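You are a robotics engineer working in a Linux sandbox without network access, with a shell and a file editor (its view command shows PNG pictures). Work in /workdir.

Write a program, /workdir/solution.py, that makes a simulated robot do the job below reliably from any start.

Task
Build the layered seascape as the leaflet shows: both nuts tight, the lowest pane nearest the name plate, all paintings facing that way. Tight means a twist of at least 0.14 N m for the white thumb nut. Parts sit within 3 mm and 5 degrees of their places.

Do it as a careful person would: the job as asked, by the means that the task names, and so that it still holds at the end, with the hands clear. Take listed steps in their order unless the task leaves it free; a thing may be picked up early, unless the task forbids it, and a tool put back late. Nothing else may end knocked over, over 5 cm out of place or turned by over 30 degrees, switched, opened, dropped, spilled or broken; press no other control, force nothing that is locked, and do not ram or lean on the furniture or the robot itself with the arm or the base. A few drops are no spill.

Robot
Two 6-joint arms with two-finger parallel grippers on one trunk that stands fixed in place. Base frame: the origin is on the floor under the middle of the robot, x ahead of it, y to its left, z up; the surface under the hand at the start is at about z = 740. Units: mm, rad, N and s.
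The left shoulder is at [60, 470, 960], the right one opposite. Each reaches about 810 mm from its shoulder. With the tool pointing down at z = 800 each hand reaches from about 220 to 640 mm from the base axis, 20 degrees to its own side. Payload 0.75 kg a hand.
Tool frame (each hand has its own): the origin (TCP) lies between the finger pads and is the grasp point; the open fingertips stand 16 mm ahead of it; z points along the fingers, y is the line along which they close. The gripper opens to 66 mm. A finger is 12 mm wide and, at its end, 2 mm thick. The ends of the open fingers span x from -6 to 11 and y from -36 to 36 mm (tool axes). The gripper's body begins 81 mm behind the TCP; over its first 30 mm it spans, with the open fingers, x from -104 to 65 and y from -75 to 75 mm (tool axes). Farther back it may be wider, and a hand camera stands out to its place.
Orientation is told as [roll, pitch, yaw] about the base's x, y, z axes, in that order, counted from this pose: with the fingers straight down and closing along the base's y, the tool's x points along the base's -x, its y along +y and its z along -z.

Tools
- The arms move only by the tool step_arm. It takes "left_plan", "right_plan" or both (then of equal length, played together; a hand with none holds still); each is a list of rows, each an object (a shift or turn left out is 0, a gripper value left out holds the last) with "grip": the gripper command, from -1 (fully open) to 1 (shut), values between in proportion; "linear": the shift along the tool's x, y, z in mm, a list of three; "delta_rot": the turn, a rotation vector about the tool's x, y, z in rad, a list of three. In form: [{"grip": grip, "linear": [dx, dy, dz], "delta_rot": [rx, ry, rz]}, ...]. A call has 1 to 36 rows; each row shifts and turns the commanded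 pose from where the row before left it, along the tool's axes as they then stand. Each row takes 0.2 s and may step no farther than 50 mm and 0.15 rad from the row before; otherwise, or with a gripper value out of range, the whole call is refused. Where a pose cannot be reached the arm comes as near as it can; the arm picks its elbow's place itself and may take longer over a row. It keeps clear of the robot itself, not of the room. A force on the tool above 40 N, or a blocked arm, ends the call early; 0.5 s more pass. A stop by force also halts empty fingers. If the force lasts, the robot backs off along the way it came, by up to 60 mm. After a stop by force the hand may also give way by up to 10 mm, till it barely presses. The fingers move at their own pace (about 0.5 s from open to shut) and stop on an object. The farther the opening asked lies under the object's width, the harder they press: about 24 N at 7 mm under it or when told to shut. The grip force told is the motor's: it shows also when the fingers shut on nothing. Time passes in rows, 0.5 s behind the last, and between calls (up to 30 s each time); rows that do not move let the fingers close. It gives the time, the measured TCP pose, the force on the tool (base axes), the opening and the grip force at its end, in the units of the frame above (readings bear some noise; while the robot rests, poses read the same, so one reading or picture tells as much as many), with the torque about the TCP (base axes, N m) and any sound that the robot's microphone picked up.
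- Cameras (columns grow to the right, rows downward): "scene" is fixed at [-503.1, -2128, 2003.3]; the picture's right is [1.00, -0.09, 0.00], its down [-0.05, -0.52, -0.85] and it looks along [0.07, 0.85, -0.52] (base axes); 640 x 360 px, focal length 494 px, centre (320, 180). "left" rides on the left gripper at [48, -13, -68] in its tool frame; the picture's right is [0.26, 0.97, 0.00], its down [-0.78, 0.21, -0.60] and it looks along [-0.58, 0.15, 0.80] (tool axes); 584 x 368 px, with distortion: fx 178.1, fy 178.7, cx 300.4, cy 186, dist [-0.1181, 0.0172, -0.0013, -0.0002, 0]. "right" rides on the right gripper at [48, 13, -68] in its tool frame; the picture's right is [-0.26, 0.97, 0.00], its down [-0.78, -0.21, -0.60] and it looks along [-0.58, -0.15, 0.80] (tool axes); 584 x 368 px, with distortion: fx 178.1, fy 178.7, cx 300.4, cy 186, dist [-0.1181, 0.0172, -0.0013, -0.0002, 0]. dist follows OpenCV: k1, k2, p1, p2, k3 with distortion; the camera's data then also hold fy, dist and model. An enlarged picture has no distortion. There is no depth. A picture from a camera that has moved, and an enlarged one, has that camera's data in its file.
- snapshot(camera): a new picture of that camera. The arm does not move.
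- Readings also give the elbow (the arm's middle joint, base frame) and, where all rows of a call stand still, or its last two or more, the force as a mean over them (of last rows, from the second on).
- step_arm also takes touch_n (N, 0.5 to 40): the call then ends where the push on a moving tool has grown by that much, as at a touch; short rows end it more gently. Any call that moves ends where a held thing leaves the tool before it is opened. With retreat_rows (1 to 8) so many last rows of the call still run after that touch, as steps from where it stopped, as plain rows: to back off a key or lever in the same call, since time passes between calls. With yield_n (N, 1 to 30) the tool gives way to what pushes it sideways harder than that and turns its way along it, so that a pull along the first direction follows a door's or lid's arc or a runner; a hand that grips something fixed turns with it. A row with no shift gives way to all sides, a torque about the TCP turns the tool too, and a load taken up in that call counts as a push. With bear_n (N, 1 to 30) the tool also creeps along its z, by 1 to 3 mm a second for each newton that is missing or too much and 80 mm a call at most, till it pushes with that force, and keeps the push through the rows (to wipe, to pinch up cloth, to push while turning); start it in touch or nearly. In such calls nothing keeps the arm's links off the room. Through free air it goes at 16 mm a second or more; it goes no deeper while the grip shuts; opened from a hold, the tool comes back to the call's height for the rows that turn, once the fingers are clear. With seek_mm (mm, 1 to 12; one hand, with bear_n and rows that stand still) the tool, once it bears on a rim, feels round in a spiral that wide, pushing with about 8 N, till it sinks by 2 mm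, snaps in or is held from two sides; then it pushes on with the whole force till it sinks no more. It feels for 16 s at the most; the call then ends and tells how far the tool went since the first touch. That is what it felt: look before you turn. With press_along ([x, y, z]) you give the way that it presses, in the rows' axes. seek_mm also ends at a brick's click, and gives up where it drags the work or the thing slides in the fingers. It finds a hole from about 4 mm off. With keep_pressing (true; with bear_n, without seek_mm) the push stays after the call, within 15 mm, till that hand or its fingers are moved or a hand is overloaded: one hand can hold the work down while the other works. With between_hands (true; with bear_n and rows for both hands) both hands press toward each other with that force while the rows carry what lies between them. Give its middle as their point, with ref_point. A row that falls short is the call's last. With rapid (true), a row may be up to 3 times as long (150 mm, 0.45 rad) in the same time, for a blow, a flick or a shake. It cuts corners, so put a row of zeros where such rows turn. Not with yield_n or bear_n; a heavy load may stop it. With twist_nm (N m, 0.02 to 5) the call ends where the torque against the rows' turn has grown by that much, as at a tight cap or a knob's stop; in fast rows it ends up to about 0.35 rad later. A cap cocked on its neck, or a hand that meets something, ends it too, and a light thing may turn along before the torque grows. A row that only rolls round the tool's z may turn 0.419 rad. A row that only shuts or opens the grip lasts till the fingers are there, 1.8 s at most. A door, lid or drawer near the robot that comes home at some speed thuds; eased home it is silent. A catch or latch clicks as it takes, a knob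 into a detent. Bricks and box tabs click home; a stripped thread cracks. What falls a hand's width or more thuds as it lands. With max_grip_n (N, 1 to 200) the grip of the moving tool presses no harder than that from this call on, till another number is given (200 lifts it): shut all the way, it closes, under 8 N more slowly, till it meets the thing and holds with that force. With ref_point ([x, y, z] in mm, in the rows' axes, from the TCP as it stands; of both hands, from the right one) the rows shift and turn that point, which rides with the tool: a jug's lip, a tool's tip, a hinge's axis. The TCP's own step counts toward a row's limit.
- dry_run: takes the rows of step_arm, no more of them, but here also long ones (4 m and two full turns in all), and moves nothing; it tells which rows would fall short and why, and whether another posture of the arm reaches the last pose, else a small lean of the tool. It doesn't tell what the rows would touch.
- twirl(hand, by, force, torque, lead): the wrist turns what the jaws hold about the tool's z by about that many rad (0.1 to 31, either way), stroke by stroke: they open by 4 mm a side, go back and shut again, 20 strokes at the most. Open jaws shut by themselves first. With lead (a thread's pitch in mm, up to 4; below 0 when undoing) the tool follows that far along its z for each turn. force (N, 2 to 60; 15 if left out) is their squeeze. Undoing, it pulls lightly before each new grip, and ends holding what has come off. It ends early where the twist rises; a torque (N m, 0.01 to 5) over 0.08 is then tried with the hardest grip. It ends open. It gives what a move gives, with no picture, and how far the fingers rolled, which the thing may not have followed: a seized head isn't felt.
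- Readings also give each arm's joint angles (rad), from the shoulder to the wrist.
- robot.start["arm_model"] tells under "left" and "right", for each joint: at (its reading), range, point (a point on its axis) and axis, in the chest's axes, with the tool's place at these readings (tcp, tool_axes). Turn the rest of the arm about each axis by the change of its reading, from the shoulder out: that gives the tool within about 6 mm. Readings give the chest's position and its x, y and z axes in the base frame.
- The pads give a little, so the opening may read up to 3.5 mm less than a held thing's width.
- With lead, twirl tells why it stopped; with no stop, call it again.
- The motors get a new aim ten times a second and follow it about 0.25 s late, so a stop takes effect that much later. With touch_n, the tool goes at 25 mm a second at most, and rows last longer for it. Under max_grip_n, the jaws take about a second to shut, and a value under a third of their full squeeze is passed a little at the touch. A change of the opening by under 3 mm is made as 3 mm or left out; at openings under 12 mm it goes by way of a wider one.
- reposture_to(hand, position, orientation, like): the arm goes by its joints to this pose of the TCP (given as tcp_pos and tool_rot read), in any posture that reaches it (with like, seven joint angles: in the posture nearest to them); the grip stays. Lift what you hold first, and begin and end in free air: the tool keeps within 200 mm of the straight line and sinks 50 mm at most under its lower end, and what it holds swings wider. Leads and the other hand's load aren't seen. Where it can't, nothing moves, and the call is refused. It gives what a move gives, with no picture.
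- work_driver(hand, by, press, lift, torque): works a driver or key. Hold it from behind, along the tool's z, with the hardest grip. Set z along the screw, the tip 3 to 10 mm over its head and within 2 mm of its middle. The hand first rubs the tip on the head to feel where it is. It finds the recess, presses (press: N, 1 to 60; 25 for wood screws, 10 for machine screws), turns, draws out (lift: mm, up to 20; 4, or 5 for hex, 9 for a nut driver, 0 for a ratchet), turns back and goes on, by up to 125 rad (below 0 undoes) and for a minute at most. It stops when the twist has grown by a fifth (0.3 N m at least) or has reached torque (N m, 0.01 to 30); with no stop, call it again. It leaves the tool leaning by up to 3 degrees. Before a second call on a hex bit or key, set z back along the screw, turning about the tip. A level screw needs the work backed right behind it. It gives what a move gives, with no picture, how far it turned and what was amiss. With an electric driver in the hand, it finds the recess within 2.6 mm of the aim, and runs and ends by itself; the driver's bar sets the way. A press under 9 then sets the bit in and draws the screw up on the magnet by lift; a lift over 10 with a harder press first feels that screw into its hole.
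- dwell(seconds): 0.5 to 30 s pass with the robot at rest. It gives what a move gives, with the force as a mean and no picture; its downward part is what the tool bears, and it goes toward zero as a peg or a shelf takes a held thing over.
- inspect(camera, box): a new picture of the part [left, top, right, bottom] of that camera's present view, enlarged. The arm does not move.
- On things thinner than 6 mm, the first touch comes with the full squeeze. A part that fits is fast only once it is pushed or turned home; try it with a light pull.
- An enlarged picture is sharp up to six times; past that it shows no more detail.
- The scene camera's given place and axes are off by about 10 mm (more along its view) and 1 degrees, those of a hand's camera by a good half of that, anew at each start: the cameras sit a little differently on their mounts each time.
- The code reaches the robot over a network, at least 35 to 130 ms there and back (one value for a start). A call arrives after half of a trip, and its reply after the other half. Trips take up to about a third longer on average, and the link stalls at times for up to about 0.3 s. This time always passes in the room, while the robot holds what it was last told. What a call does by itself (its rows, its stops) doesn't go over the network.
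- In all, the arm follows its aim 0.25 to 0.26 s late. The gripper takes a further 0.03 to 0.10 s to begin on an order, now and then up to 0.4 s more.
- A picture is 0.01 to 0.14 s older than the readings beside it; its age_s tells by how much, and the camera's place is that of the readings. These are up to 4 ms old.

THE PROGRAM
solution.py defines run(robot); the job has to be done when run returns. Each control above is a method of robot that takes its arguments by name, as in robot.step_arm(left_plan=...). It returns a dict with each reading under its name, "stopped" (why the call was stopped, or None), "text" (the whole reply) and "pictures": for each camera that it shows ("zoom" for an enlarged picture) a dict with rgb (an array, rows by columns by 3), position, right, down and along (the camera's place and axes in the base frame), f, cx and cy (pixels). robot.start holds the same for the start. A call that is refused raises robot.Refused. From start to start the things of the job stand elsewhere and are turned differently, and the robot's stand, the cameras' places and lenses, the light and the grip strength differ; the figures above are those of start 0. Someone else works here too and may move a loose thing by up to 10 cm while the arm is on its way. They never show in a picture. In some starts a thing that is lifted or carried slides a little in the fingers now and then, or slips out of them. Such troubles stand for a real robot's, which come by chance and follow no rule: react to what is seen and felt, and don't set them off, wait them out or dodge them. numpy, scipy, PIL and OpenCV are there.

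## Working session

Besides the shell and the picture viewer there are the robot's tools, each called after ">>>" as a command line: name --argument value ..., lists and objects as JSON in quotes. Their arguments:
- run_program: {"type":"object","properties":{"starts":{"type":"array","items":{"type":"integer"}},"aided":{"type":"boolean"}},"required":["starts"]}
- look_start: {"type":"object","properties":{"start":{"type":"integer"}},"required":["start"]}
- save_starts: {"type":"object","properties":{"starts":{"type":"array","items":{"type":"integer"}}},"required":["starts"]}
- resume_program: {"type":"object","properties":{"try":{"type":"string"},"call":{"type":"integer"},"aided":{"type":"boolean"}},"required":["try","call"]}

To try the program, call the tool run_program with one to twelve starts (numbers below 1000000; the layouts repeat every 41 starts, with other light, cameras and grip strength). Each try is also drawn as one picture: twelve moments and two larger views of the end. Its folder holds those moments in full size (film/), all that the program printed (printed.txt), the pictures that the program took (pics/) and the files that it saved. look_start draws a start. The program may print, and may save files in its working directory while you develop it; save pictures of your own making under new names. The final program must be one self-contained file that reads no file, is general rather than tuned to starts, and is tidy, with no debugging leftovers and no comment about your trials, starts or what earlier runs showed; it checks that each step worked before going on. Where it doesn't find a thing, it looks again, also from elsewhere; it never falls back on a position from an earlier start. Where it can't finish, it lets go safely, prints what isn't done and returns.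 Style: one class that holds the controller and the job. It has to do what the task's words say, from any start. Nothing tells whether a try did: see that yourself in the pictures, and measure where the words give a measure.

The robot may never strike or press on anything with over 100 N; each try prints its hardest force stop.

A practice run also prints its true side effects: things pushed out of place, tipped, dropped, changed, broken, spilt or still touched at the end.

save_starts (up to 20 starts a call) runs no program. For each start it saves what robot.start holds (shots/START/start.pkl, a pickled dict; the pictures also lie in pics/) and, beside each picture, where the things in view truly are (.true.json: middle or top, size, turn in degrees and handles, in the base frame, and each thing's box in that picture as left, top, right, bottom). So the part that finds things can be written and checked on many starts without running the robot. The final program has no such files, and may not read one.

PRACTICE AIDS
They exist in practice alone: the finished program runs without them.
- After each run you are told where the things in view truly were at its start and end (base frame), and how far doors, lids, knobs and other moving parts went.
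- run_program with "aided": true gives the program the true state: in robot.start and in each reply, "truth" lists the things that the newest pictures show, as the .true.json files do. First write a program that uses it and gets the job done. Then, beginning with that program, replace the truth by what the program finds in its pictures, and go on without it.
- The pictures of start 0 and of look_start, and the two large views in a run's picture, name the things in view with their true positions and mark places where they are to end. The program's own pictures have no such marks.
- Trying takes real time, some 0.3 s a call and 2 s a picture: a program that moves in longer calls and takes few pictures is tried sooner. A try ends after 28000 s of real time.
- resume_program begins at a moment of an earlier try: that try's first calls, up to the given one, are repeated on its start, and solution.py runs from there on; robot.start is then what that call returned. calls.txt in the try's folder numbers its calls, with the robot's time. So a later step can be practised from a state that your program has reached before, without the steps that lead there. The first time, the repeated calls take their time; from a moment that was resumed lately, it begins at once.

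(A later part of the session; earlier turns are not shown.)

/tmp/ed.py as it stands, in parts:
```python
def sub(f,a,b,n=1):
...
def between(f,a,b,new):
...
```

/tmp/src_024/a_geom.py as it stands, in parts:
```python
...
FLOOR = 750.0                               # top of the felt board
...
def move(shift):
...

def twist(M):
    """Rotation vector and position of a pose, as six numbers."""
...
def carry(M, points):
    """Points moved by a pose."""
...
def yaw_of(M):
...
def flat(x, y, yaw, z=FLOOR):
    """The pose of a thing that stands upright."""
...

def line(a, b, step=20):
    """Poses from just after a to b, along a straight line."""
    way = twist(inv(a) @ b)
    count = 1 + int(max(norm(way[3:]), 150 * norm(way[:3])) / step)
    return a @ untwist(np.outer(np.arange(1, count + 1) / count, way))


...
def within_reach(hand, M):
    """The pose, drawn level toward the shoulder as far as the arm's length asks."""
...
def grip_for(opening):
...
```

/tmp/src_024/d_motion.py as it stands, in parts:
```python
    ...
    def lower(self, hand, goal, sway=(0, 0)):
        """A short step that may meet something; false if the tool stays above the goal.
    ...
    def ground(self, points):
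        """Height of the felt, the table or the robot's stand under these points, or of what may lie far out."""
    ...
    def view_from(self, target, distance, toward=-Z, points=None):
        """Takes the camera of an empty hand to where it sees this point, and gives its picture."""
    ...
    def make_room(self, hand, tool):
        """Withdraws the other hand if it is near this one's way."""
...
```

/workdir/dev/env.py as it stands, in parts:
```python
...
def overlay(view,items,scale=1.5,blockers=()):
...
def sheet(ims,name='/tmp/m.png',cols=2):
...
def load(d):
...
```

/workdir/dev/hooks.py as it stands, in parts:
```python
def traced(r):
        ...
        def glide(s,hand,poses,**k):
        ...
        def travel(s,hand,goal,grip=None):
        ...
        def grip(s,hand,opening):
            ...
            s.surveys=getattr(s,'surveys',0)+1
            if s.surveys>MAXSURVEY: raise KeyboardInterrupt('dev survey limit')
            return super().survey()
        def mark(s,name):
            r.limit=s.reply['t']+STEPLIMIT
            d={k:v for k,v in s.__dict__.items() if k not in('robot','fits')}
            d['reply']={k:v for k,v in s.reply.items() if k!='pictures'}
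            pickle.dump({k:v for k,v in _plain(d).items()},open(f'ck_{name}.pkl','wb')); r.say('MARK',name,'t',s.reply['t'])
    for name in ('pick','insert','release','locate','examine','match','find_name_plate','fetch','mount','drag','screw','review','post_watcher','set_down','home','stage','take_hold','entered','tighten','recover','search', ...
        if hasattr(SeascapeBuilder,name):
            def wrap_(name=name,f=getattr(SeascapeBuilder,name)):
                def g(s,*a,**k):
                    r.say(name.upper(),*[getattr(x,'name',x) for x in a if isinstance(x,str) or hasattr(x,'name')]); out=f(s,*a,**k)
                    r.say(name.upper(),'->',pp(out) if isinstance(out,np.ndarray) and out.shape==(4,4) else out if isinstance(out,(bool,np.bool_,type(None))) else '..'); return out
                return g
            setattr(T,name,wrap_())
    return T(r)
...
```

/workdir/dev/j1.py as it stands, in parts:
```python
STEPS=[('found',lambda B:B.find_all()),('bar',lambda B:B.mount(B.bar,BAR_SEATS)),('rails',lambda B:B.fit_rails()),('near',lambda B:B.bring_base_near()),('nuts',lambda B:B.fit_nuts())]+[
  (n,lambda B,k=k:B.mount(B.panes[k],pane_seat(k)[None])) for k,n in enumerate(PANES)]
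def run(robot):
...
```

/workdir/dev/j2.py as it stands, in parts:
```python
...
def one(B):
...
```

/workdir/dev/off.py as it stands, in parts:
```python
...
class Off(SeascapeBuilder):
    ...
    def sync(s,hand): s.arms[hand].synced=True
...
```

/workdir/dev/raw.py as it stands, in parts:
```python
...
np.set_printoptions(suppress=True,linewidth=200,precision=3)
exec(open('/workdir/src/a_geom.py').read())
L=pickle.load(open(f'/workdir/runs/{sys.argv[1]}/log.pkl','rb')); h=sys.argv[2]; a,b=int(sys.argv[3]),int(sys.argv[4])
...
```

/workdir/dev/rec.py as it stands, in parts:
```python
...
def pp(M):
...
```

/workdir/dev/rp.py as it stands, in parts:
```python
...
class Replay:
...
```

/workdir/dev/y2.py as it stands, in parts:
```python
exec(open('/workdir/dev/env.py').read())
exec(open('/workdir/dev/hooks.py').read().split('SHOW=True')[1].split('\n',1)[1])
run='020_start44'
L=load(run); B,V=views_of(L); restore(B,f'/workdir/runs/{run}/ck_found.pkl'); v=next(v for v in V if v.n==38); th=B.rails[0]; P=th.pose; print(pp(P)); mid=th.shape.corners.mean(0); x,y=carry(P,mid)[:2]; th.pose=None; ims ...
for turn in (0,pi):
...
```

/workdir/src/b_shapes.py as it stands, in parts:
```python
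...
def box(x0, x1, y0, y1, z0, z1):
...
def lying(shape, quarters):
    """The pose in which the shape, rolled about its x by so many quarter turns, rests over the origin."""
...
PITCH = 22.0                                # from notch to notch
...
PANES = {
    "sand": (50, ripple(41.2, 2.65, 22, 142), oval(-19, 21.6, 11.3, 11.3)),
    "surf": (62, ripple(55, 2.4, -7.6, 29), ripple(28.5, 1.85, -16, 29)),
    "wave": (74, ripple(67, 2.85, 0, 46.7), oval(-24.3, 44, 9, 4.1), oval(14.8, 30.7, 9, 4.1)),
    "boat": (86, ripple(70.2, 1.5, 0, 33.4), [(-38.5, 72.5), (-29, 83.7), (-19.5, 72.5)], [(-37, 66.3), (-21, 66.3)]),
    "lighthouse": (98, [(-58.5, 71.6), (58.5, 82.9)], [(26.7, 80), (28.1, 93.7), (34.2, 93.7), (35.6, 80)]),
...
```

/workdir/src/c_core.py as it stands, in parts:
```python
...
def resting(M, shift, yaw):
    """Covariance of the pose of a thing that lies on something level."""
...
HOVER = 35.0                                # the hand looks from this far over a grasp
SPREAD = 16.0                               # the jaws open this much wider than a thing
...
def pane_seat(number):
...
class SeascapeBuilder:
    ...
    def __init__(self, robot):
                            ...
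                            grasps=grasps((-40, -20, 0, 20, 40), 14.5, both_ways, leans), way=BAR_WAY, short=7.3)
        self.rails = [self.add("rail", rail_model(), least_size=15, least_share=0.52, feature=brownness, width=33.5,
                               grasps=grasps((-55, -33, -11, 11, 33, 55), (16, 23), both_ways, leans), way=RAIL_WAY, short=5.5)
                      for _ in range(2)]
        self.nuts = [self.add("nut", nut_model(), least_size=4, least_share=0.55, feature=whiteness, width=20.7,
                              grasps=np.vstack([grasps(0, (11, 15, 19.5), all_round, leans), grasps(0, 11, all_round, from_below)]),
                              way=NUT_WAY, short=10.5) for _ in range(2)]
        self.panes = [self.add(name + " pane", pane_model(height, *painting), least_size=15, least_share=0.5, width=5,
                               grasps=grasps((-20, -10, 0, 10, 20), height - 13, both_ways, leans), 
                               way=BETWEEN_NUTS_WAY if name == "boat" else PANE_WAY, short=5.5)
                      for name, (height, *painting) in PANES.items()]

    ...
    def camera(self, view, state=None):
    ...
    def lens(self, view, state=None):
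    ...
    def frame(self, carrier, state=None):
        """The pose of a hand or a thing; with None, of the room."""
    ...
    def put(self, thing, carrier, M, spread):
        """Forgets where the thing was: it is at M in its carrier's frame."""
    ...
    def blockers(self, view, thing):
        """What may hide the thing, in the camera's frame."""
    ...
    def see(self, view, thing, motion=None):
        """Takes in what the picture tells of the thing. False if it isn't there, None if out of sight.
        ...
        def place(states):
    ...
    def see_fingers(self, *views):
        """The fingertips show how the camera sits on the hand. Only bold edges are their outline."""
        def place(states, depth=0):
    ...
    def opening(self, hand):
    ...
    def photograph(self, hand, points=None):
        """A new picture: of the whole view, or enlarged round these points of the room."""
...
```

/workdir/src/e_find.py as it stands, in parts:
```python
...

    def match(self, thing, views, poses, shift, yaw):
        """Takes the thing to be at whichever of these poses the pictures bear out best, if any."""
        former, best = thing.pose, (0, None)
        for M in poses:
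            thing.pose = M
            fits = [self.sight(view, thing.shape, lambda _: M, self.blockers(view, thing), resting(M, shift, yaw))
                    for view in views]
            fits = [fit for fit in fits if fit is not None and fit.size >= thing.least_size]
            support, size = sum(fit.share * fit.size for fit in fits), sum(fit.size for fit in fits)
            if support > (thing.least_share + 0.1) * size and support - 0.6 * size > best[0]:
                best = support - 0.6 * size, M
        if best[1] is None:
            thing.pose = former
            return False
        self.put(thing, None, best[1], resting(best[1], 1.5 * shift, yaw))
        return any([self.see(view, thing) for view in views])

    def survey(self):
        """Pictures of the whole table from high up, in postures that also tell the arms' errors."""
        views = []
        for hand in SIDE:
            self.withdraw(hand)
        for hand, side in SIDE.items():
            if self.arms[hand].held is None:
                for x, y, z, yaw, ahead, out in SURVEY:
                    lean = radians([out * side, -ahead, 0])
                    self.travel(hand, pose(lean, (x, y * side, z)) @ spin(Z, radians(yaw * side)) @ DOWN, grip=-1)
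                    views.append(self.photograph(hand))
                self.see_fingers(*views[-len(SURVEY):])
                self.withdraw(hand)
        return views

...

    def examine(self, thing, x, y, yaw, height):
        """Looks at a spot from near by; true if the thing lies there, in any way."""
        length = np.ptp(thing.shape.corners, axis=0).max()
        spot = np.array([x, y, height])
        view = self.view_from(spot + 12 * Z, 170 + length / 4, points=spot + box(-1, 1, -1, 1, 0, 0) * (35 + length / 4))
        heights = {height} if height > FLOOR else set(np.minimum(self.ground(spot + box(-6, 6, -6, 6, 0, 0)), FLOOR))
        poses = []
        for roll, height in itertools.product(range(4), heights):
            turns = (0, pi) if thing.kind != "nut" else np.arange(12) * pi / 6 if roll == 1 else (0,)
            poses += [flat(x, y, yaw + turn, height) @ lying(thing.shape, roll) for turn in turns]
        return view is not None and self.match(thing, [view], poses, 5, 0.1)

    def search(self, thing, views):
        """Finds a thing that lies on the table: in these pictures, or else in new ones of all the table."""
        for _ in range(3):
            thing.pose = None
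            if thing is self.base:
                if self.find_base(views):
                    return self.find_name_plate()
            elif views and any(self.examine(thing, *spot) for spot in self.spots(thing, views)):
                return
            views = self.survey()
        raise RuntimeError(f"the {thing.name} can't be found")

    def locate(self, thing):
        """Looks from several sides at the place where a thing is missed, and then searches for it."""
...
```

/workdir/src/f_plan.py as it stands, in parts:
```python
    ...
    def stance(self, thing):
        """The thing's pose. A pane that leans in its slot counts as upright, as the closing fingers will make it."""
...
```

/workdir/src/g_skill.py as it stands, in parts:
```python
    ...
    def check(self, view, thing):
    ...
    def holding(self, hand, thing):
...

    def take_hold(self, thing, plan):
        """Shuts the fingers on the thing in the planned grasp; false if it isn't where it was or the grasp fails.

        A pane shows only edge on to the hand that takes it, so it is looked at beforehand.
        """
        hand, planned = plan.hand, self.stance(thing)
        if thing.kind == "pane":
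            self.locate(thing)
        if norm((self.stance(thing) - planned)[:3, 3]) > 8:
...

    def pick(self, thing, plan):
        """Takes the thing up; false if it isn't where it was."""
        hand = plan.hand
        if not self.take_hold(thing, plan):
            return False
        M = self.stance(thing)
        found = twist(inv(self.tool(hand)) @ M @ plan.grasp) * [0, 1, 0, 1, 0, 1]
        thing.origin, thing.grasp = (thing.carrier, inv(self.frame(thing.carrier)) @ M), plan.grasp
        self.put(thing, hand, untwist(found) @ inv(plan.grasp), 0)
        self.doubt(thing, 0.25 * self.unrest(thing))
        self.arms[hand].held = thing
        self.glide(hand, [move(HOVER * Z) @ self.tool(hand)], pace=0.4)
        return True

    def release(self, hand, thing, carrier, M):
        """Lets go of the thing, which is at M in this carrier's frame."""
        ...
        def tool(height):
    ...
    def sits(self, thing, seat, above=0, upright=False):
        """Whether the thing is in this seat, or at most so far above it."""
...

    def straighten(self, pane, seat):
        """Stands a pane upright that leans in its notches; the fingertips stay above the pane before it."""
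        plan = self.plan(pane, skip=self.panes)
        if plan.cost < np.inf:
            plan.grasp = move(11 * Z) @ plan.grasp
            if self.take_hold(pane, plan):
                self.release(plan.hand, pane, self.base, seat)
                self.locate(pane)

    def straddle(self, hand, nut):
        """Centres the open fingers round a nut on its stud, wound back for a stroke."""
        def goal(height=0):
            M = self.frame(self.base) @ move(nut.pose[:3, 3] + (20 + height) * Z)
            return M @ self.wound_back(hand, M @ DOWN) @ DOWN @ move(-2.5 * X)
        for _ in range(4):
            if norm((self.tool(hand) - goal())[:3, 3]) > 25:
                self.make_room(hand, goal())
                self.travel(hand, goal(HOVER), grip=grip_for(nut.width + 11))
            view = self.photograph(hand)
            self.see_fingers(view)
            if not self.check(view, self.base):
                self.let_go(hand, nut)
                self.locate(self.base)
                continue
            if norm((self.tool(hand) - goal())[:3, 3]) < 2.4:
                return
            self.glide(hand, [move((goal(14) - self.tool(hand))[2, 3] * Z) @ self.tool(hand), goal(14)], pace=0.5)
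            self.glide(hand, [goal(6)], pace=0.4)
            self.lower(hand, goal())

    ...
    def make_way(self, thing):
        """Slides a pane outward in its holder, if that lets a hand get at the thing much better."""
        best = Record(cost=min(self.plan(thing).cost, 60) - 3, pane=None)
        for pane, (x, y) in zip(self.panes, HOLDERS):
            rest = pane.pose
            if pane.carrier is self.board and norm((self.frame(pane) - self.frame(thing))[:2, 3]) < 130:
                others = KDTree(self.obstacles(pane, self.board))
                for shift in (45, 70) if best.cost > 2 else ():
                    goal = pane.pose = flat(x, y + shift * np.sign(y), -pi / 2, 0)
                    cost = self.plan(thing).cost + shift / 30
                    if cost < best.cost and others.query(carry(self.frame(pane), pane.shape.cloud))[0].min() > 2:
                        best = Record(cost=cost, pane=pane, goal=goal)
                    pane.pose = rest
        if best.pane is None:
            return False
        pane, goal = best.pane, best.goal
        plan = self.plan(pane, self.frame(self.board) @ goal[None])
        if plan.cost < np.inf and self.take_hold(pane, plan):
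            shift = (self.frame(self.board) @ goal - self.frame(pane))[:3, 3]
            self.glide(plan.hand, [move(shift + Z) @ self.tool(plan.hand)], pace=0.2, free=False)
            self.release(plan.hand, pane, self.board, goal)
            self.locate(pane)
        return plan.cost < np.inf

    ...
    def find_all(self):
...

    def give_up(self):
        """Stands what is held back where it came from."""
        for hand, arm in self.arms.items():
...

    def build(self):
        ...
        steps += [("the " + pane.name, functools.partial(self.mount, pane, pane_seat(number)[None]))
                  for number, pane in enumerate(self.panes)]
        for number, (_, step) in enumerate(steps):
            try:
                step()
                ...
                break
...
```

```bash
cd /workdir && cp -r src /tmp/src_026 && cat > /tmp/e1.py <<'EOF'
exec(open('/tmp/ed.py').read())
G='src/g_skill.py'
between(G,'    def take_hold(','    def pick(','''    def hover(self, hand, thing, goal, opening):
        """Takes the empty hand over its goal at the thing; gives its picture from there, if it arrives."""
        over = move(HOVER * Z) @ goal
        self.make_room(hand, over)
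        self.sync(hand)
        if not self.travel(hand, over, grip=grip_for(opening)):
            return None
        view = self.photograph(hand)
        self.see_fingers(view)
        if thing.carrier is not None:
            self.see(view, thing.carrier)
        return view

    def descend(self, hand, goal):
        """Takes the open fingers straight down round a thing; false if they meet something."""
        self.glide(hand, [move(HOVER * Z) @ goal, move(21 * Z) @ goal], pace=0.5)
        return self.glide(hand, [move(9 * Z) @ goal], pace=0.4) and self.lower(hand, goal)

    def take_hold(self, thing, plan):
        """Shuts the fingers on the thing in the planned grasp; false if it isn't where it was or the grasp fails.

        A pane shows only edge on to the hand that takes it, so it is looked at beforehand.
        """
        def shifted():
            return norm((self.stance(thing) - planned)[:3, 3]) > 8
        hand, planned = plan.hand, self.stance(thing)
        if thing.kind == "pane":
            self.locate(thing)
        view = None if shifted() else self.hover(hand, thing, self.stance(thing) @ plan.grasp, plan.opening)
        if view is None:
            return False
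        if thing.kind != "pane" and not self.check(view, thing):
            self.locate(thing)
            return False
        if shifted():
            return False
        goal = self.stance(thing) @ plan.grasp
        if self.descend(hand, goal):
            self.grip(hand, 0)
            if self.holding(hand, thing):
                return True
        self.arms[hand].failed.append(goal)
        self.let_go(hand, thing)
        self.locate(thing)
        return False

    def let_go(self, hand, thing):
        """Opens the fingers and lifts them off the thing; between panes they stay close together."""
        self.arms[hand].held = None
        self.grip(hand, thing.width + (5 if self.opening(hand) < 16 and thing.kind == "pane" else SPREAD))
        self.glide(hand, [within_reach(hand, move(HOVER * Z) @ self.tool(hand))], pace=0.6)

''')
between(G,'    def straighten(','    def straddle(','''    def straighten(self, pane, seat):
        """Stands a pane upright that leans in its notches, with its top edge loose between the fingertips."""
        plan = self.plan(pane, skip=self.panes)
        if plan.cost == np.inf:
            return
        hand, grasp = plan.hand, move(10 * Z) @ plan.grasp
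        if self.hover(hand, pane, self.frame(pane) @ grasp, pane.width + 9):
            if self.descend(hand, self.frame(pane) @ grasp):
                self.glide(hand, [self.stance(pane) @ grasp], pace=0.3)
            self.release(hand, pane, self.base, seat)
            self.locate(pane)

''')
sub(G,'''                    goal = pane.pose = flat(x, y + shift * np.sign(y), -pi / 2, 0)
                    cost = self.plan(thing).cost + shift / 30
''','''                    goal = pane.pose = flat(x, y + shift * np.sign(y), -pi / 2, 0)
                    cost = self.plan(thing).cost + shift / 30 if norm((goal - rest)[:2, 3]) > 12 else np.inf
''')
sub(G,'''    def give_up(self):''','''    def true_up(self):
        """Looks over the finished row from the front, and straightens the panes that a finger has tipped."""
        seats = [pane_seat(number) for number in range(len(self.panes))]
        for aside in (0.3, -0.3, 0, 0.3):
            base = self.frame(self.base)
            view = self.view_from(carry(base, (15, 0, 95)), 220, base[:3, :3] @ (1, aside, -1.2),
                                  carry(base, box(-92, 92, -92, 92, 20, 130)))
            if view is not None and self.check(view, self.base):
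                leaning = [(pane, seat) for pane, seat in zip(self.panes, seats)
                           if self.check(view, pane) and not self.sits(pane, seat)]
                if not leaning:
                    return
                for pane, seat in reversed(leaning):
                    self.straighten(pane, seat)
        raise RuntimeError("the panes aren't seen to stand upright")

    def give_up(self):''')
sub(G,'''                  for number, pane in enumerate(self.panes)]
''','''                  for number, pane in enumerate(self.panes)]
        steps.append(("the last check", self.true_up))
''')
sub('src/c_core.py','height - 13, both_ways, leans), \n','height - 11, both_ways, leans),\n')
E='src/e_find.py'
between(E,'    def examine(','    def search(','''    def examine(self, thing, x, y, yaw, height):
        """Looks at a spot from near by; true if the thing lies there, in any way.

        The first match gives the place; which side is up is settled by a second one about that place.
        """
        length = np.ptp(thing.shape.corners, axis=0).max()
        spot = np.array([x, y, height])
        view = self.view_from(spot + 12 * Z, 170 + length / 4, points=spot + box(-1, 1, -1, 1, 0, 0) * (35 + length / 4))
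        heights = {height} if height > FLOOR else set(np.minimum(self.ground(spot + box(-6, 6, -6, 6, 0, 0)), FLOOR))
        for shift, turn in ((5, 0.12), (2.5, 0.04)):
            poses = []
            for roll, height in itertools.product(range(4), heights):
                turns = (0, pi) if thing.kind != "nut" else np.arange(12) * pi / 6 if roll == 1 else (0,)
                poses += [flat(x, y, yaw + more, height) @ lying(thing.shape, roll) for more in turns]
            if view is None or not self.match(thing, [view], poses, shift, turn):
                return False
            (x, y, _), yaw = carry(thing.pose, thing.shape.middle), yaw_of(thing.pose)
        return True

''')
sub('dev/j1.py',"for k,n in enumerate(PANES)]","for k,n in enumerate(PANES)]+[('true',lambda B:B.true_up())]")
sub('dev/hooks.py',"'straighten')","'straighten','true_up','turn_over','right_up','descend')")
EOF
python3 /tmp/e1.py && cat dev/rr.py dev/env.py dev/off.py dev/sum.sh dev/lg.sh; cat cfg.json
```

```text
# re-run the logic of a try's own solution.py on its logged replies
exec(open('/workdir/dev/rp.py').read())
def rerun(run,upto,patch=None):
    ns={}; exec(open(f'/workdir/runs/{run}/solution.py').read(),ns); R=Replay(run,upto); S=ns['SeascapeBuilder']
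    B=(patch(S,ns,R) if patch else S)(R)
    try:
        for n,f in ns['STEPS']: f(B)
    except Stop: pass
    return B,R,ns
import glob,pickle,time,json,sys,os
exec(''.join(open(f).read() for f in sorted(glob.glob('/workdir/src/[a-y]_*.py'))))
np.set_printoptions(suppress=True,linewidth=190,precision=2)
def overlay(view,items,scale=1.5,blockers=()):
    im=cv2.resize(view.image.clip(0,255).astype(np.uint8),None,fx=scale,fy=scale,interpolation=cv2.INTER_CUBIC)
    for it in items:
        shape,M,lens=it[:3]; e=visible_edges(view,shape,M,lens,it[3] if len(it)>3 else blockers)
        if e is None: continue
        for a in (e.pixels+.5)*scale-.5: cv2.circle(im,tuple(int(round(v*4)) for v in a),3,(255,0,255),-1,cv2.LINE_AA,2)
    return im
def sheet(ims,name='/tmp/m.png',cols=2):
    h=max(i.shape[0] for i in ims);w=max(i.shape[1] for i in ims)
    ims=[np.pad(i,((0,h-i.shape[0]),(0,w-i.shape[1]),(0,0))) for i in ims]; ims+=[ims[0]*0]*(-len(ims)%cols)
    cv2.imwrite(name,np.vstack([np.hstack(ims[i:i+cols]) for i in range(0,len(ims),cols)])[...,::-1])
def label(im,t): cv2.putText(im,str(t),(4,16),0,.5,(255,0,0),1,cv2.LINE_AA); return im
def pp(M):
    t=twist(M); return f"({t[3]:.1f},{t[4]:.1f},{t[5]:.1f}|{degrees(t[0]):.1f},{degrees(t[1]):.1f},{degrees(t[2]):.1f})"
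def load(d):
    d='/workdir/runs/'+d; L=pickle.load(open(d+'/log.pkl','rb')); F=sorted(glob.glob(d+'/pics/*.png'),key=lambda f:int(f.split('/')[-1].split('_')[0]))
    for n,(name,k,r) in enumerate(L):
        for c,p in r['pictures'].items():
            f=next((f for f in F if f.endswith(c+'.png')),None)
            if f: F.remove(f); p['rgb']=cv2.imread(f)[...,::-1]
    return L
def truths(L):
    T={}
    for n,k,r in L:
        for t in r.get('truth') or []: T[(t['name'],tuple(t['centre']))]=t
    return list(T.values())
def views_of(L):
    B=SeascapeBuilder(Record(start=L[0][2])); V=[]
    for n,(name,k,r) in enumerate(L):
        if 'left_tcp_pos' in r:
            B.reply=r
            for h,a in B.arms.items(): a.q=backward(h,reading_pose(r,h))
        for c,p in r['pictures'].items():
            if c!='scene' and k.get('camera')!='scene': v=B.view_of(k.get('camera',c),p); v.n=n; V.append(v)
    return B,V
# offline dry run of the job's logic: perfect arms and eyes
exec(open('/workdir/dev/env.py').read())
class Off(SeascapeBuilder):
    out=''; t=95; between=None; turned=0; worst=(99,''); audit=False
    def lag(s,hand,q,way): return 0*q
    def sync(s,hand): s.arms[hand].synced=True
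    def photograph(s,hand,points=None): s.t+=.3; s.looker=hand; return Record(hand=hand)
    def see(s,view,thing,motion=None): return True
    def see_fingers(s,view): pass
    def start_thread(s,hand): return True
    def locate(s,thing):
        if thing.kind!='pane': raise RuntimeError('locate '+thing.name)
        super().locate(thing); M=s.frame(thing); c=carry(inv(M),(s.tool(s.looker)@s.arms[s.looker].wide.mount)[:3,3])-thing.shape.middle; s.out+=f' <{s.looker[0]}{degrees(np.arcsin(c[1]/norm(c))):.0f},{norm(c):.0f}>'
    def take_hold(s,thing,plan):
        s.between=thing; s.turned=0; s.out+=f" {thing.name[:4]}:{plan.hand[0]}{plan.cost:.0f}/{degrees(np.arccos(min(1,-(s.frame(thing)@plan.grasp)[2,2]))):.0f}"; return super().take_hold(thing,plan)
    def set_down(s,hand,c,M): s.out+=f">({M[0,3]:.0f},{M[1,3]:.0f})"; super().set_down(hand,c,M)
    def screw(s,nut,seat): s.turned=5; return super().screw(nut,seat)
    def post_watcher(s,hand):
        super().post_watcher(hand); a=s.arms[OTHER[hand]]; c=(s.tool(OTHER[hand])@a.wide.mount)[:3,3]; d=carry(inv(s.base.pose),c); s.out+=f'[{d[0]:.0f},{d[1]:.0f},{d[2]:.0f}]' if os.environ.get('W') else ''
    def drag(s,goal): s.out+=f" home({goal[0,3]:.0f},{goal[1,3]:.0f})"; super().drag(goal)
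    def travel(s,hand,goal,grip=None):
        s.audit=True; out=super().travel(hand,goal,grip); s.audit=False; return out
    def make_way(s,t):
        o=super().make_way(t); s.out+=' WAY'*bool(o); return o
    def match(s,*a): return True
    def fake(s,**a):
        r=dict(s.reply); r['stopped']=None; r['text']=''
        for h in SIDE:
            if h+'_plan' not in a: continue
            M=reading_pose(r,h); P=[]
            for row in a[h+'_plan']:
                M=M@pose(row.get('delta_rot',(0,0,0)),row.get('linear',(0,0,0))); s.t+=.2; P.append(M)
                if 'grip' in row:
                    o=33*(1-row['grip']); r[h+'_opening']=max(o,s.between.width-1) if s.between is not None else o
                if not row.get('linear'): s.turned+=max(row.get('delta_rot',[0]*3)[2],0)
                q=backward(h,M)
                if stretch(h,M)>604 or (q<JOINT_LOW-.1).any() or (q>JOINT_HIGH+.1).any(): s.out+=f' !reach{stretch(h,M):.0f}{q.round(1)}' if '!reach' not in s.out[-60:] else ''
            if s.audit:
                held=s.arms[h].held; g=s.clearance(np.array(P),r[h+'_opening'],s.around(h),None if held is None else carry(held.pose,held.shape.corners)).min()
                if g<0: G=s.clearance(np.array(P),r[h+'_opening'],s.around(h),None if held is None else carry(held.pose,held.shape.corners)); s.out+=f' !gap{g:.0f}{h[0]}{"H" if held else ""}@{P[G.argmin()][:3,3].round()}{G.argmin()}/{len(G)}'
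            r[h+'_tcp_pos']=M[:3,3]; r[h+'_tool_rot']=Rotation.from_matrix((M@DOWN)[:3,:3]).as_euler('xyz'); r[h+'_moment']=np.array([0,0,.25*(s.turned>40)]); s.t+=.6
        return r
def world(s):
    d=pickle.load(open(f'/workdir/shots/{s}/start.pkl','rb')); rob=Record(start=d,Refused=ZeroDivisionError); B=Off(rob); rob.step_arm=B.fake; T={}
    for c in ('scene','left','right'):
        for t in json.load(open(f'/workdir/shots/{s}/pics/000_{c}.true.json'))['things']: T[(t['name'],tuple(t['centre']))]=t
    T=list(T.values()); get=lambda n:[t for t in T if t['name']==n]
    P=lambda t,dy=90:flat(*t['centre'][:2],radians(t['yaw']+dy),t['foot_top_z'][0])
    M=P(get('sand pane')[0])@move([200,275,0]); B.put(B.board,None,M,0); B.put(B.leaflet,B.board,LEAFLET_ON_BOARD,0)
    for p,(x,y) in zip(B.panes,HOLDERS): B.put(p,B.board,flat(x,y,-pi/2,0),0)
    B.put(B.base,None,P(get('seascape base')[0]),0); B.put(B.bar,None,P(get('light bar')[0]),0)
    for r,t in zip(B.rails,get('notched rail')): B.put(r,None,P(t,-90),0)
    for r,t in zip(B.nuts,get('white thumb nut')): B.put(r,None,P({**t,'yaw':0}),0)
    if B.nuts[1].pose is None: B.put(B.nuts[1],None,flat(*{10:(648,-262),19:(598,-303),27:(596,-297)}[s],0),0)
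    if s==38: B.nuts[[n.pose[1,3]>300 for n in B.nuts].index(True)].pose=flat(386,379,pi,750.3)@spin(X,pi/2)@move(-9*Z)
    return B
def job(B):
    B.mount(B.bar,BAR_SEATS); B.fit_rails(); B.bring_base_near(); B.fit_nuts()
    for k,p in enumerate(B.panes): B.mount(p,pane_seat(k)[None])
if __name__=='__main__':
  for s in map(int,sys.argv[1:]):
    t0=time.time(); B=world(s)
    for h in SIDE: B.withdraw(h)
    try: job(B)
    except RuntimeError as e: B.out+=' FAIL '+str(e)
    print(s,B.out,f'sim {B.t:.0f} cpu {time.time()-t0:.0f}',flush=True)
#!/bin/sh
# one line per run: steps with tries
for d in /workdir/runs/$1_*; do printf "%s: " $(basename $d | sed 's/.*start//'); awk '/ MARK /{printf "%s@%d ", $3, $1} /ENTERED -> False/{printf "x"} /ENTERED -> True/{printf "+"} / RECOVER [a-z]/{printf "R(%d)",$1} / LOCATE [a-z]/{printf "L%s(%d)",substr($3,1,2),$1} /STOPPED/{printf "S(%d)",$1} /out of reach/{printf "O(%d)",$1} /SET_DOWN [a-z]/{printf "d"} /TAKE_HOLD -> False/{printf "t"} /SCREW -> False/{printf "N(%d)",$1} /SCREW -> True/{printf "n"}' $d/log.txt; echo; done
#!/bin/sh
# lg.sh RUN FROM TO [pattern to drop]
awk -v a=$2 -v b=$3 '$1>=a && $1<=b' /workdir/runs/$1/log.txt | grep -v "${4:-TRUE}" | grep -v "  TEXT stopped" | sed -E 's/(miss \[[^]]*\]) \[[^]]*\]/\1/; s/ +/ /g; s/; the commanded.*//' | cut -c1-170
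{"to":"sunset"}
```

```bash
cd /workdir && cat dev/rp.py && cat > /tmp/t1.py <<'EOF'
exec(open('/workdir/dev/rp.py').read())
R=Replay('026_start199',48)
class T(SeascapeBuilder):
    def match(s,thing,*a):
        t=time.time(); o=super().match(thing,*a); print(thing.name,o,o and pp(thing.pose),round(time.time()-t,1)); return o
B=T(R)
try: B.find_all()
except Stop: pass
EOF
OMP_NUM_THREADS=1 python3 /tmp/t1.py; grep "TRUE notched" runs/026_start199/log.txt | head -3
```

```text
# replay of a logged run: replies and pictures in the logged order, whatever is asked
exec(open('/workdir/dev/env.py').read())
import glob
class Stop(BaseException): pass
class Replay:
    Refused=ZeroDivisionError
    def __init__(s,run,upto=1e9):
        s.L=pickle.load(open(f'/workdir/runs/{run}/log.pkl','rb')); s.n=0; s.upto=upto; st=int(run.split('start')[1])
        s.files=sorted(glob.glob(f'/workdir/runs/{run}/pics/*.png')); s.dir=f'/workdir/runs/{run}/pics'
        s.pics=[(f,json.load(open(f[:-3]+'json'))) for f in s.files]; s.k=0
        s.start=s.fill(s.L[0][2])
    def fill(s,r):
        r=dict(r); out={}
        for c,p in r['pictures'].items():
            for f,j in s.pics:
                if f.endswith(c+'.png') and np.allclose(j['position'],p['position'],atol=.06) and abs(j['f']-p['f'])<.06 and abs(j['cx']-p['cx'])<.06: out[c]={**p,'rgb':cv2.imread(f)[...,::-1]}; break
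            else: out[c]={**p,'rgb':np.zeros((368,584,3),np.uint8)}
        r['pictures']=out; return r
    def __getattr__(s,name):
        def f(**k):
            if s.n>=min(s.upto,len(s.L)-1): raise Stop
            s.n+=1; assert s.L[s.n][0]==name,(s.n,name,s.L[s.n][0]); return s.fill(s.L[s.n][2])
        return f
def replay(run,upto):
    "steps through the log without the program's logic; gives builder and the views taken"
    R=Replay(run); B=SeascapeBuilder(R); views=[]
    for n in range(1,upto+1):
        name,k,_=R.L[n]; r=B.call(name)
        if name in('snapshot','inspect'): v=B.view_of(k['camera'],list(r['pictures'].values())[0]); v.n=n; views.append(v)
    return B,views
def surveyed(run):
    R=Replay(run); n=[i for i,l in enumerate(R.L) if l[0]=='snapshot'][13]; B,V=replay(run,n)
    B.see_fingers(*V[:7]); B.see_fingers(*V[7:])
    assert B.find_base(V) and B.find_board(V); return B,V,R
base True (532.4,9.4,750.0|-0.0,0.0,178.7) 0.9
light bar True (376.4,7.4,750.1|0.0,0.0,-61.9) 0.3
light bar True (376.5,7.3,750.0|0.0,-0.0,118.0) 0.3
rail True (545.8,156.1,750.0|0.0,-0.0,0.0) 0.7
rail True (545.8,156.1,750.0|0.0,-0.0,0.0) 0.6
rail True (471.9,-200.3,750.0|0.0,0.0,-88.3) 0.8
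rail True (471.8,-200.5,750.0|0.0,0.0,-88.3) 0.7
nut True (366.6,124.4,750.0|0.0,0.0,0.0) 0.4
nut True (366.6,124.3,750.0|0.0,0.0,0.0) 0.4
nut True (555.8,-217.6,750.0|0.0,0.0,0.4) 0.4
nut True (555.9,-217.6,750.0|0.0,0.0,0.4) 0.4
6     TRUE notched rail [546.0, 153.0, 763.0] yaw 90.0 z [750.0, 776.0] tilt=0
6     TRUE notched rail [470.0, -183.0, 763.0] yaw 1.0 z [750.0, 776.0] tilt=0
79     TRUE notched rail [534.0, 80.0, 837.0] yaw 89.0 z [824.0, 850.0] tilt=0
```

```bash
cd /workdir && (OMP_NUM_THREADS=1 timeout 500 python3 dev/off.py 0 4 10 17 2>&1 | cut -c1-700)
```

```text
0  ligh:l2/24 rail:l0/16 rail:r4/16>(355,-30) rail:r1/32 nut:r0/8>(355,-150) nut:l1/8>(355,170) home(427,15) base:l1/40 nut:r0/0 nut:l0/0 sand:r-0/8 <r-30,211> surf:l-0/8 <l-29,216> wave:r-0/16 <r-28,222> boat:l-0/16 <l-28,227> ligh:l0/16 <l-27,232> hill:r2/32 <r-28,237> suns:l6/40 <l-26,243> sim 806 cpu 16
4  ligh:l5/48 !reach360[0.8 0.3 2.1 1.8 0.2 1.2] rail:l0/16 rail:r1/32 home(438,12) base:l1/40 nut:r0/0 nut:l0/0 sand:r-0/8 <r-30,211> surf:l-0/8 <l-29,216> wave:r-0/16 <r-28,222> boat:l-0/16 <l-28,227> ligh:l0/24 <l-27,232> hill:r1/32 <r-28,237> suns:l8/48 <l-26,243> sim 720 cpu 7
10  ligh:l3/24 rail:l0/16 rail:r1/24 hill:r1/32 <r-24,239> <r-26,238> WAY nut:r19/40 !gap-4r@[ 641. -274.  835.]16/21>(348,-158) home(423,6) base:l1/40 nut:l0/0 nut:r0/0 sand:r-0/8 <r-32,211> surf:l-0/8 <l-29,216> wave:r-0/16 <r-28,222> boat:l-0/16 <l-28,227> ligh:l0/24 <l-27,232> hill:r1/32 <r-28,237> suns:l8/48 <l-26,243> sim 762 cpu 21
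17  ligh:l-0/8 rail:l0/24 rail:l3/40 nut:r4/24>(284,-113) nut:l0/16>(259,247) home(375,54) base:l-0/8 nut:r0/0 nut:l0/0 sand:r-0/8 <r-29,211> surf:l-0/8 <l-28,217> wave:r-0/16 <r-28,222> boat:l-0/8 <l-28,227> ligh:l-0/8 <l-26,233> hill:r1/32 <r-26,238> suns:l-0/8 <l-27,242> sim 735 cpu 15
```

```bash
cd /workdir && grep -n "rail" runs/026_start199/log.txt | cut -c1-190 | head -30; cat > /tmp/t1.py <<'EOF'
exec(open('/workdir/dev/rp.py').read())
R=Replay('026_start199',48); ims=[]
class T(SeascapeBuilder):
    def sight(s,*a,**k):
        f=super().sight(*a,**k); s.fs.append((f,a[0])); return f
    fs=[]
    def match(s,thing,views,poses,*a):
        s.fs=[]; o=super().match(thing,views,poses,*a)
        if thing.kind=='rail':
            for (f,v),M in zip(s.fs,poses): print('   ',pp(M),f and (round(f.share,2),round(f.size),round(f.surprise,1),pp(s.camera(v)@f.pose)))
            v=views[0]; ims.append(overlay(v,[(thing.shape,inv(s.camera(v))@s.frame(thing),s.lens(v),s.blockers(v,thing))]))
            print(thing.name,o,o and pp(thing.pose))
        return o
B=T(R)
try: B.find_all()
except Stop: pass
sheet(ims[-2:],cols=1)
EOF
OMP_NUM_THREADS=1 python3 /tmp/t1.py
```

```text
6:6     TRUE notched rail [546.0, 153.0, 763.0] yaw 90.0 z [750.0, 776.0] tilt=0
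7:6     TRUE notched rail [470.0, -183.0, 763.0] yaw 1.0 z [750.0, 776.0] tilt=0
76:36 SEARCH rail
77:36 EXAMINE rail
79:38 MATCH rail
80:38   see rail True 0.77/324/0.4 moved (-1.8,-1.0,-0.3|0.0,-0.0,0.0) pose (545.7,156.1,750.0|0.0,-0.0,0.0)
84:38 SEARCH rail
85:38 EXAMINE rail
87:40 MATCH rail
88:40   see rail True 0.82/125/2.2 moved (9.0,1.4,-0.9|-0.1,0.1,10.2) pose (471.4,-179.1,776.1|-125.3,-129.3,-0.0)
161:69 MOUNT rail
162:69 STAGE rail
163:69 PLAN rail ('left', 0, 0.3, 49.5, '(-16.4,0.0,23.8|-25.1,0.0,178.2)')
165:69 PICK rail
166:69 TAKE_HOLD rail
168:72   see rail True 0.71/251/0.7 0.71/251/0.5 0.71/249/0.4 moved (0.1,0.6,0.3|0.0,-0.0,0.0) pose (545.7,155.7,750.0|0.0,-0.1,-0.0)
178:79     TRUE notched rail [534.0, 80.0, 837.0] yaw 89.0 z [824.0, 850.0] tilt=0
180:79   see rail True 0.72/268/2.1 0.73/268/1.8 0.72/268/0.8 moved (-0.1,0.2,0.0|0.0,-0.3,-0.1) pose (9.1,-0.0,26.7|178.3,0.0,24.7)
182:81     TRUE notched rail [535.0, 79.0, 828.0] yaw 90.0 z [815.0, 841.0] tilt=0
184:81   see rail True 0.74/270/2.1 0.74/269/1.4 0.74/269/0.7 moved (0.3,0.1,-0.1|0.0,0.1,-0.0) pose (9.3,-0.1,26.9|178.3,0.1,24.8)
191:87     TRUE notched rail [535.0, 80.0, 785.0] yaw 90.0 z [772.0, 798.0] tilt=0
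193:87   see rail True 0.70/269/1.9 0.70/269/0.8 0.70/269/0.4 moved (-0.2,0.0,-0.2|0.0,-0.0,-0.0) pose (9.0,-0.1,27.0|178.3,0.1,24.8)
196:87 RELEASE left rail base
200:89 REVIEW left rail
202:90   see rail True 0.68/245/1.8 0.68/245/0.7 0.68/245/0.2 moved (-0.5,0.4,0.3|-0.1,-0.1,-0.0) pose (-0.4,65.9,22.1|-0.1,-0.1,-0.0)
205:90 MOUNT rail
206:90 STAGE rail
207:90 PLAN rail False
208:90 MAKE_WAY rail
209:90 PLAN rail False
    (547.5,157.2,750.0|0.0,0.0,0.0) (np.float64(0.77), 324, np.float64(0.6), '(545.8,156.1,750.0|0.0,-0.0,0.0)')
    (547.5,157.8,750.0|0.0,0.0,180.0) (np.float64(0.46), 308, np.float64(2.1), '(545.8,168.0,749.8|0.1,0.1,-180.0)')
    (547.5,170.5,766.5|90.0,0.0,0.0) (np.float64(0.45), 118, np.float64(1.5), '(549.2,177.7,766.2|90.1,0.0,-0.1)')
    (547.5,144.5,766.5|0.0,127.3,127.3) (np.float64(0.48), 116, np.float64(1.8), '(542.9,151.6,765.8|-0.2,-127.2,-127.3)')
    (547.5,157.8,776.1|180.0,0.0,0.0) (np.float64(0.74), 119, np.float64(0.7), '(545.9,156.6,775.7|-180.0,-0.0,0.1)')
    (547.5,157.2,776.1|0.0,180.0,0.0) (np.float64(0.74), 120, np.float64(0.7), '(545.9,156.1,775.7|0.0,-179.9,-0.0)')
    (547.5,144.5,767.0|-90.0,-0.0,-0.0) (np.float64(0.25), 254, np.float64(1.7), '(543.3,151.9,767.5|-89.9,-0.0,-0.0)')
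    (547.5,170.5,767.0|-0.0,-127.3,127.3) (np.float64(0.29), 247, np.float64(1.2), '(543.9,172.9,766.4|0.3,-127.2,127.2)')
rail True (545.8,156.1,750.0|0.0,-0.0,0.0)
    (545.8,156.1,750.0|0.0,0.0,0.0) (np.float64(0.77), 324, np.float64(0.2), '(545.8,156.1,750.0|0.0,-0.0,0.0)')
    (545.8,156.6,750.0|-0.0,-0.0,-180.0) (np.float64(0.29), 337, np.float64(1.3), '(547.8,156.9,750.6|0.1,0.2,-180.0)')
    (545.8,169.4,766.5|90.0,0.0,0.0) (np.float64(0.44), 118, np.float64(1.7), '(542.6,172.9,766.5|90.1,0.1,-0.0)')
    (545.8,143.3,766.5|0.0,-127.3,-127.3) (np.float64(0.44), 118, np.float64(1.7), '(542.6,146.9,766.4|-0.1,-127.2,-127.3)')
    (545.8,156.6,776.1|180.0,0.0,0.0) (np.float64(0.73), 119, np.float64(0.5), '(545.8,156.6,775.9|-180.0,-0.1,0.0)')
    (545.8,156.1,776.1|0.0,-180.0,-0.0) (np.float64(0.74), 120, np.float64(0.5), '(545.8,156.1,775.9|0.1,-180.0,-0.0)')
    (545.8,143.3,767.0|-90.0,-0.0,0.0) (np.float64(0.23), 256, np.float64(1.5), '(543.8,146.9,766.8|-89.9,0.0,0.1)')
    (545.8,169.4,767.0|-0.0,127.3,-127.3) (np.float64(0.3), 252, np.float64(1.6), '(547.5,172.9,766.6|0.1,127.3,-127.1)')
rail True (545.8,156.1,750.0|0.0,-0.0,0.0)
    (472.7,-187.4,750.0|0.0,0.0,102.0) (np.float64(0.44), 337, np.float64(2.7), '(483.7,-188.7,750.1|-0.1,-0.1,91.8)')
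    (472.3,-187.6,750.0|0.0,0.0,-78.0) (np.float64(0.82), 335, np.float64(2.5), '(471.3,-178.5,750.1|0.0,-0.1,-88.2)')
    (459.8,-190.2,766.5|63.2,78.0,78.0) (np.float64(0.54), 123, np.float64(2.2), '(462.0,-182.3,765.8|68.5,70.6,70.6)')
    (485.2,-184.8,766.5|74.5,-60.4,-60.4) (np.float64(0.54), 123, np.float64(1.7), '(487.9,-181.4,765.8|70.1,-67.9,-68.0)')
    (472.3,-187.6,776.1|113.3,139.9,0.0) (np.float64(0.72), 124, np.float64(2.0), '(471.8,-193.3,775.6|-125.3,-129.2,0.1)')
    (472.7,-187.4,776.1|139.9,-113.3,-0.0) (np.float64(0.82), 126, np.float64(2.4), '(471.8,-178.3,775.8|-129.3,125.2,0.2)')
    (485.2,-184.8,767.0|-63.2,-78.0,78.0) (np.float64(0.28), 264, np.float64(1.7), '(488.0,-184.0,766.6|-68.4,-70.6,70.6)')
    (459.8,-190.2,767.0|-74.5,60.4,-60.4) (np.float64(0.23), 267, np.float64(3.0), '(461.8,-177.3,766.5|-69.9,67.9,-67.9)')
rail True (471.9,-200.3,750.0|0.0,0.0,-88.3)
    (471.9,-200.3,750.0|0.0,0.0,-88.3) (np.float64(0.7), 310, np.float64(0.4), '(471.8,-200.4,750.0|0.0,0.0,-88.3)')
    (472.4,-200.3,750.0|0.0,0.0,91.7) (np.float64(0.45), 322, np.float64(3.9), '(484.0,-200.9,750.2|-0.3,-0.2,91.8)')
    (485.2,-199.9,766.5|70.1,-68.0,-68.0) (np.float64(0.52), 115, np.float64(1.1), '(488.3,-200.0,766.5|70.2,-68.0,-67.9)')
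    (459.1,-200.7,766.5|68.4,70.6,70.6) (np.float64(0.52), 115, np.float64(1.1), '(462.3,-200.8,766.4|68.4,70.5,70.6)')
    (472.4,-200.3,776.1|129.2,-125.3,-0.0) (np.float64(0.68), 125, np.float64(0.8), '(472.4,-202.5,775.9|129.2,-125.2,-0.0)')
    (471.9,-200.3,776.1|125.3,129.2,0.0) (np.float64(0.73), 119, np.float64(1.1), '(471.7,-197.1,775.9|-125.2,-129.2,-0.0)')
    (459.1,-200.7,767.0|-70.1,68.0,-68.0) (np.float64(0.22), 255, np.float64(1.3), '(462.3,-199.3,766.8|-70.0,67.8,-68.0)')
    (485.2,-199.9,767.0|-68.4,-70.6,70.6) (np.float64(0.31), 251, np.float64(1.2), '(488.3,-198.3,766.9|-68.4,-70.7,70.5)')
rail True (471.8,-200.5,750.0|0.0,0.0,-88.3)
```

```bash
cd /workdir && cat > /tmp/e2.py <<'EOF'
exec(open('/tmp/ed.py').read())
E='src/e_find.py'
between(E,'    def match(','    def survey(','''    def match(self, thing, views, poses, shift, yaw):
        """Takes the thing to lie about at whichever of these poses the pictures bear out best, if any."""
        former, best = thing.pose, (0, None)
        for M in poses:
            thing.pose = M
            fits = [(self.sight(view, thing.shape, lambda _: M, self.blockers(view, thing), resting(M, shift, yaw)), view)
                    for view in views]
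            fits = [(fit, view) for fit, view in fits if fit is not None and fit.size >= thing.least_size]
            support, size = sum(fit.share * fit.size for fit, _ in fits), sum(fit.size for fit, _ in fits)
            if support > (thing.least_share + 0.1) * size and support - 0.6 * size > best[0]:
                fit, view = max(fits, key=lambda pair: pair[0].size)
                best = support - 0.6 * size, slid(M, self.camera(view) @ fit.pose)
        if best[1] is None:
            thing.pose = former
            return False
        self.put(thing, None, best[1], resting(best[1], 1.5 * shift, yaw))
        return any([self.see(view, thing) for view in views])

''')
between(E,'    def examine(','    def search(','''    def examine(self, thing, x, y, yaw, height):
        """Looks at a spot from near by; true if the thing lies there, in any way.

        A second match about the place found settles which side is up, and which notch or lamp is which.
        """
        length = np.ptp(thing.shape.corners, axis=0).max()
        spot = np.array([x, y, height])
        view = self.view_from(spot + 12 * Z, 170 + length / 4, points=spot + box(-1, 1, -1, 1, 0, 0) * (35 + length / 4))
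        heights = {height} if height > FLOOR else set(np.minimum(self.ground(spot + box(-6, 6, -6, 6, 0, 0)), FLOOR))
        for shift, turn, slides in ((5, 0.12, (0,)), (2.5, 0.04, (0, PITCH, -PITCH) if length > 100 else (0,))):
            poses = []
            for roll, height, slide in itertools.product(range(4), heights, slides):
                turns = (0, pi) if thing.kind != "nut" else np.arange(12) * pi / 6 if roll == 1 else (0,)
                poses += [flat(x, y, yaw + more, height) @ move(slide * X) @ lying(thing.shape, roll) for more in turns]
            if view is None or not self.match(thing, [view], poses, shift, turn):
                return False
            (x, y, _), yaw = carry(thing.pose, thing.shape.middle), yaw_of(thing.pose)
        return True

''')
sub('src/a_geom.py','''def line(a, b''','''def slid(M, toward):
    """The pose, shifted level and turned about the upright till it is like the other one."""
    return flat(*toward[:2, 3], yaw_of(toward @ inv(M)), M[2, 3]) @ move(-M[:3, 3]) @ M


def line(a, b''')
EOF
python3 /tmp/e2.py; cat > /tmp/t1.py <<'EOF'
exec(open('/workdir/dev/rp.py').read())
for run in sorted(glob.glob('/workdir/runs/026_*')):
    run=run.split('/')[-1]; R=Replay(run,60); out=[]
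    class T(SeascapeBuilder):
        def examine(s,thing,*a):
            t=time.time(); o=super().examine(thing,*a); out.append(f"{thing.kind} {o and pp(thing.pose)} {time.time()-t:.1f}"); return o
    B=T(R)
    try: B.find_all()
    except (Stop,AssertionError) as e: out.append(repr(e))
    old=pickle.load(open(f'/workdir/runs/{run}/ck_found.pkl','rb'))['things']
    print(run,[ (t.kind,round(float(norm((B.frame(t)-o.pose)[:3,3])),1),round(float(degrees(norm(twist(inv(o.pose)@B.frame(t))[:3]))))) for t,o in zip(B.things,old) if t.kind in('base','bar','rail','nut') and t.pose is not None],out[-1],flush=True)
EOF
OMP_NUM_THREADS=1 python3 /tmp/t1.py
```

```text
026_start174 [('base', 0.7, 180), ('bar', 0.9, 0), ('rail', 0.6, 0), ('rail', 1.0, 0)] AssertionError((47, 'inspect', 'snapshot'))
026_start178 [('base', 0.3, 0), ('bar', 0.3, 0), ('rail', 0.2, 0), ('rail', 0.4, 0), ('nut', 0.3, 0), ('nut', 0.3, 0)] nut (377.7,147.4,750.0|0.0,-0.0,-0.0) 0.7
026_start182 [('base', 0.1, 0), ('bar', 0.1, 180), ('rail', 0.1, 0), ('rail', 0.1, 0), ('nut', 0.1, 0), ('nut', 0.3, 0)] nut (394.2,327.2,750.0|0.0,-0.0,-0.1) 0.8
026_start186 [('base', 0.8, 0), ('bar', 0.8, 180), ('rail', 1.0, 0), ('rail', 0.7, 0), ('nut', 0.8, 0), ('nut', 0.7, 0)] nut (315.5,140.7,750.0|0.0,0.0,-0.2) 0.6
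026_start188 [('base', 0.2, 0), ('bar', 0.4, 0), ('rail', 0.3, 0), ('rail', 0.2, 0), ('nut', 0.2, 0), ('nut', 0.4, 0)] nut (563.3,-219.9,750.0|0.0,0.0,0.2) 0.7
026_start190 [('base', 0.3, 0), ('bar', 0.2, 180), ('rail', 0.2, 0), ('rail', 0.5, 0), ('nut', 0.3, 0), ('nut', 0.2, 0)] nut (426.4,-194.8,750.0|0.0,-0.0,0.2) 0.8
026_start196 [('base', 1.0, 0), ('bar', 1.1, 180), ('rail', 1.2, 0), ('rail', 0.6, 0), ('nut', 0.6, 0), ('nut', 1.1, 0)] nut (604.0,-275.3,750.0|-0.0,-0.0,0.0) 0.8
026_start199 [('base', 0.1, 0), ('bar', 0.1, 0), ('rail', 0.1, 0), ('rail', 26.1, 180), ('nut', 0.3, 0), ('nut', 0.2, 1)] nut (555.9,-217.8,750.0|0.0,0.0,0.8) 0.8
026_start203 [('base', 0.4, 0), ('bar', 0.4, 0), ('rail', 0.5, 0), ('rail', 0.4, 0), ('nut', 0.5, 0), ('nut', 0.3, 0)] nut (567.0,-226.2,750.0|-0.0,-0.0,-0.4) 0.8
026_start205 [('base', 0.5, 0), ('bar', 0.5, 180), ('rail', 0.7, 0), ('rail', 0.5, 0)] AssertionError((47, 'inspect', 'snapshot'))
026_start207 [('base', 0.2, 0), ('bar', 0.2, 0), ('rail', 0.1, 0), ('rail', 0.3, 0), ('nut', 0.3, 0), ('nut', 0.2, 0)] nut (278.5,159.7,750.0|0.0,0.0,45.0) 0.8
026_start209 [('base', 0.2, 0), ('bar', 0.3, 0), ('rail', 0.2, 0), ('rail', 0.4, 0), ('nut', 0.2, 0), ('nut', 0.1, 0)] nut (460.1,-193.0,750.0|-0.0,-0.0,0.0) 0.8
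```

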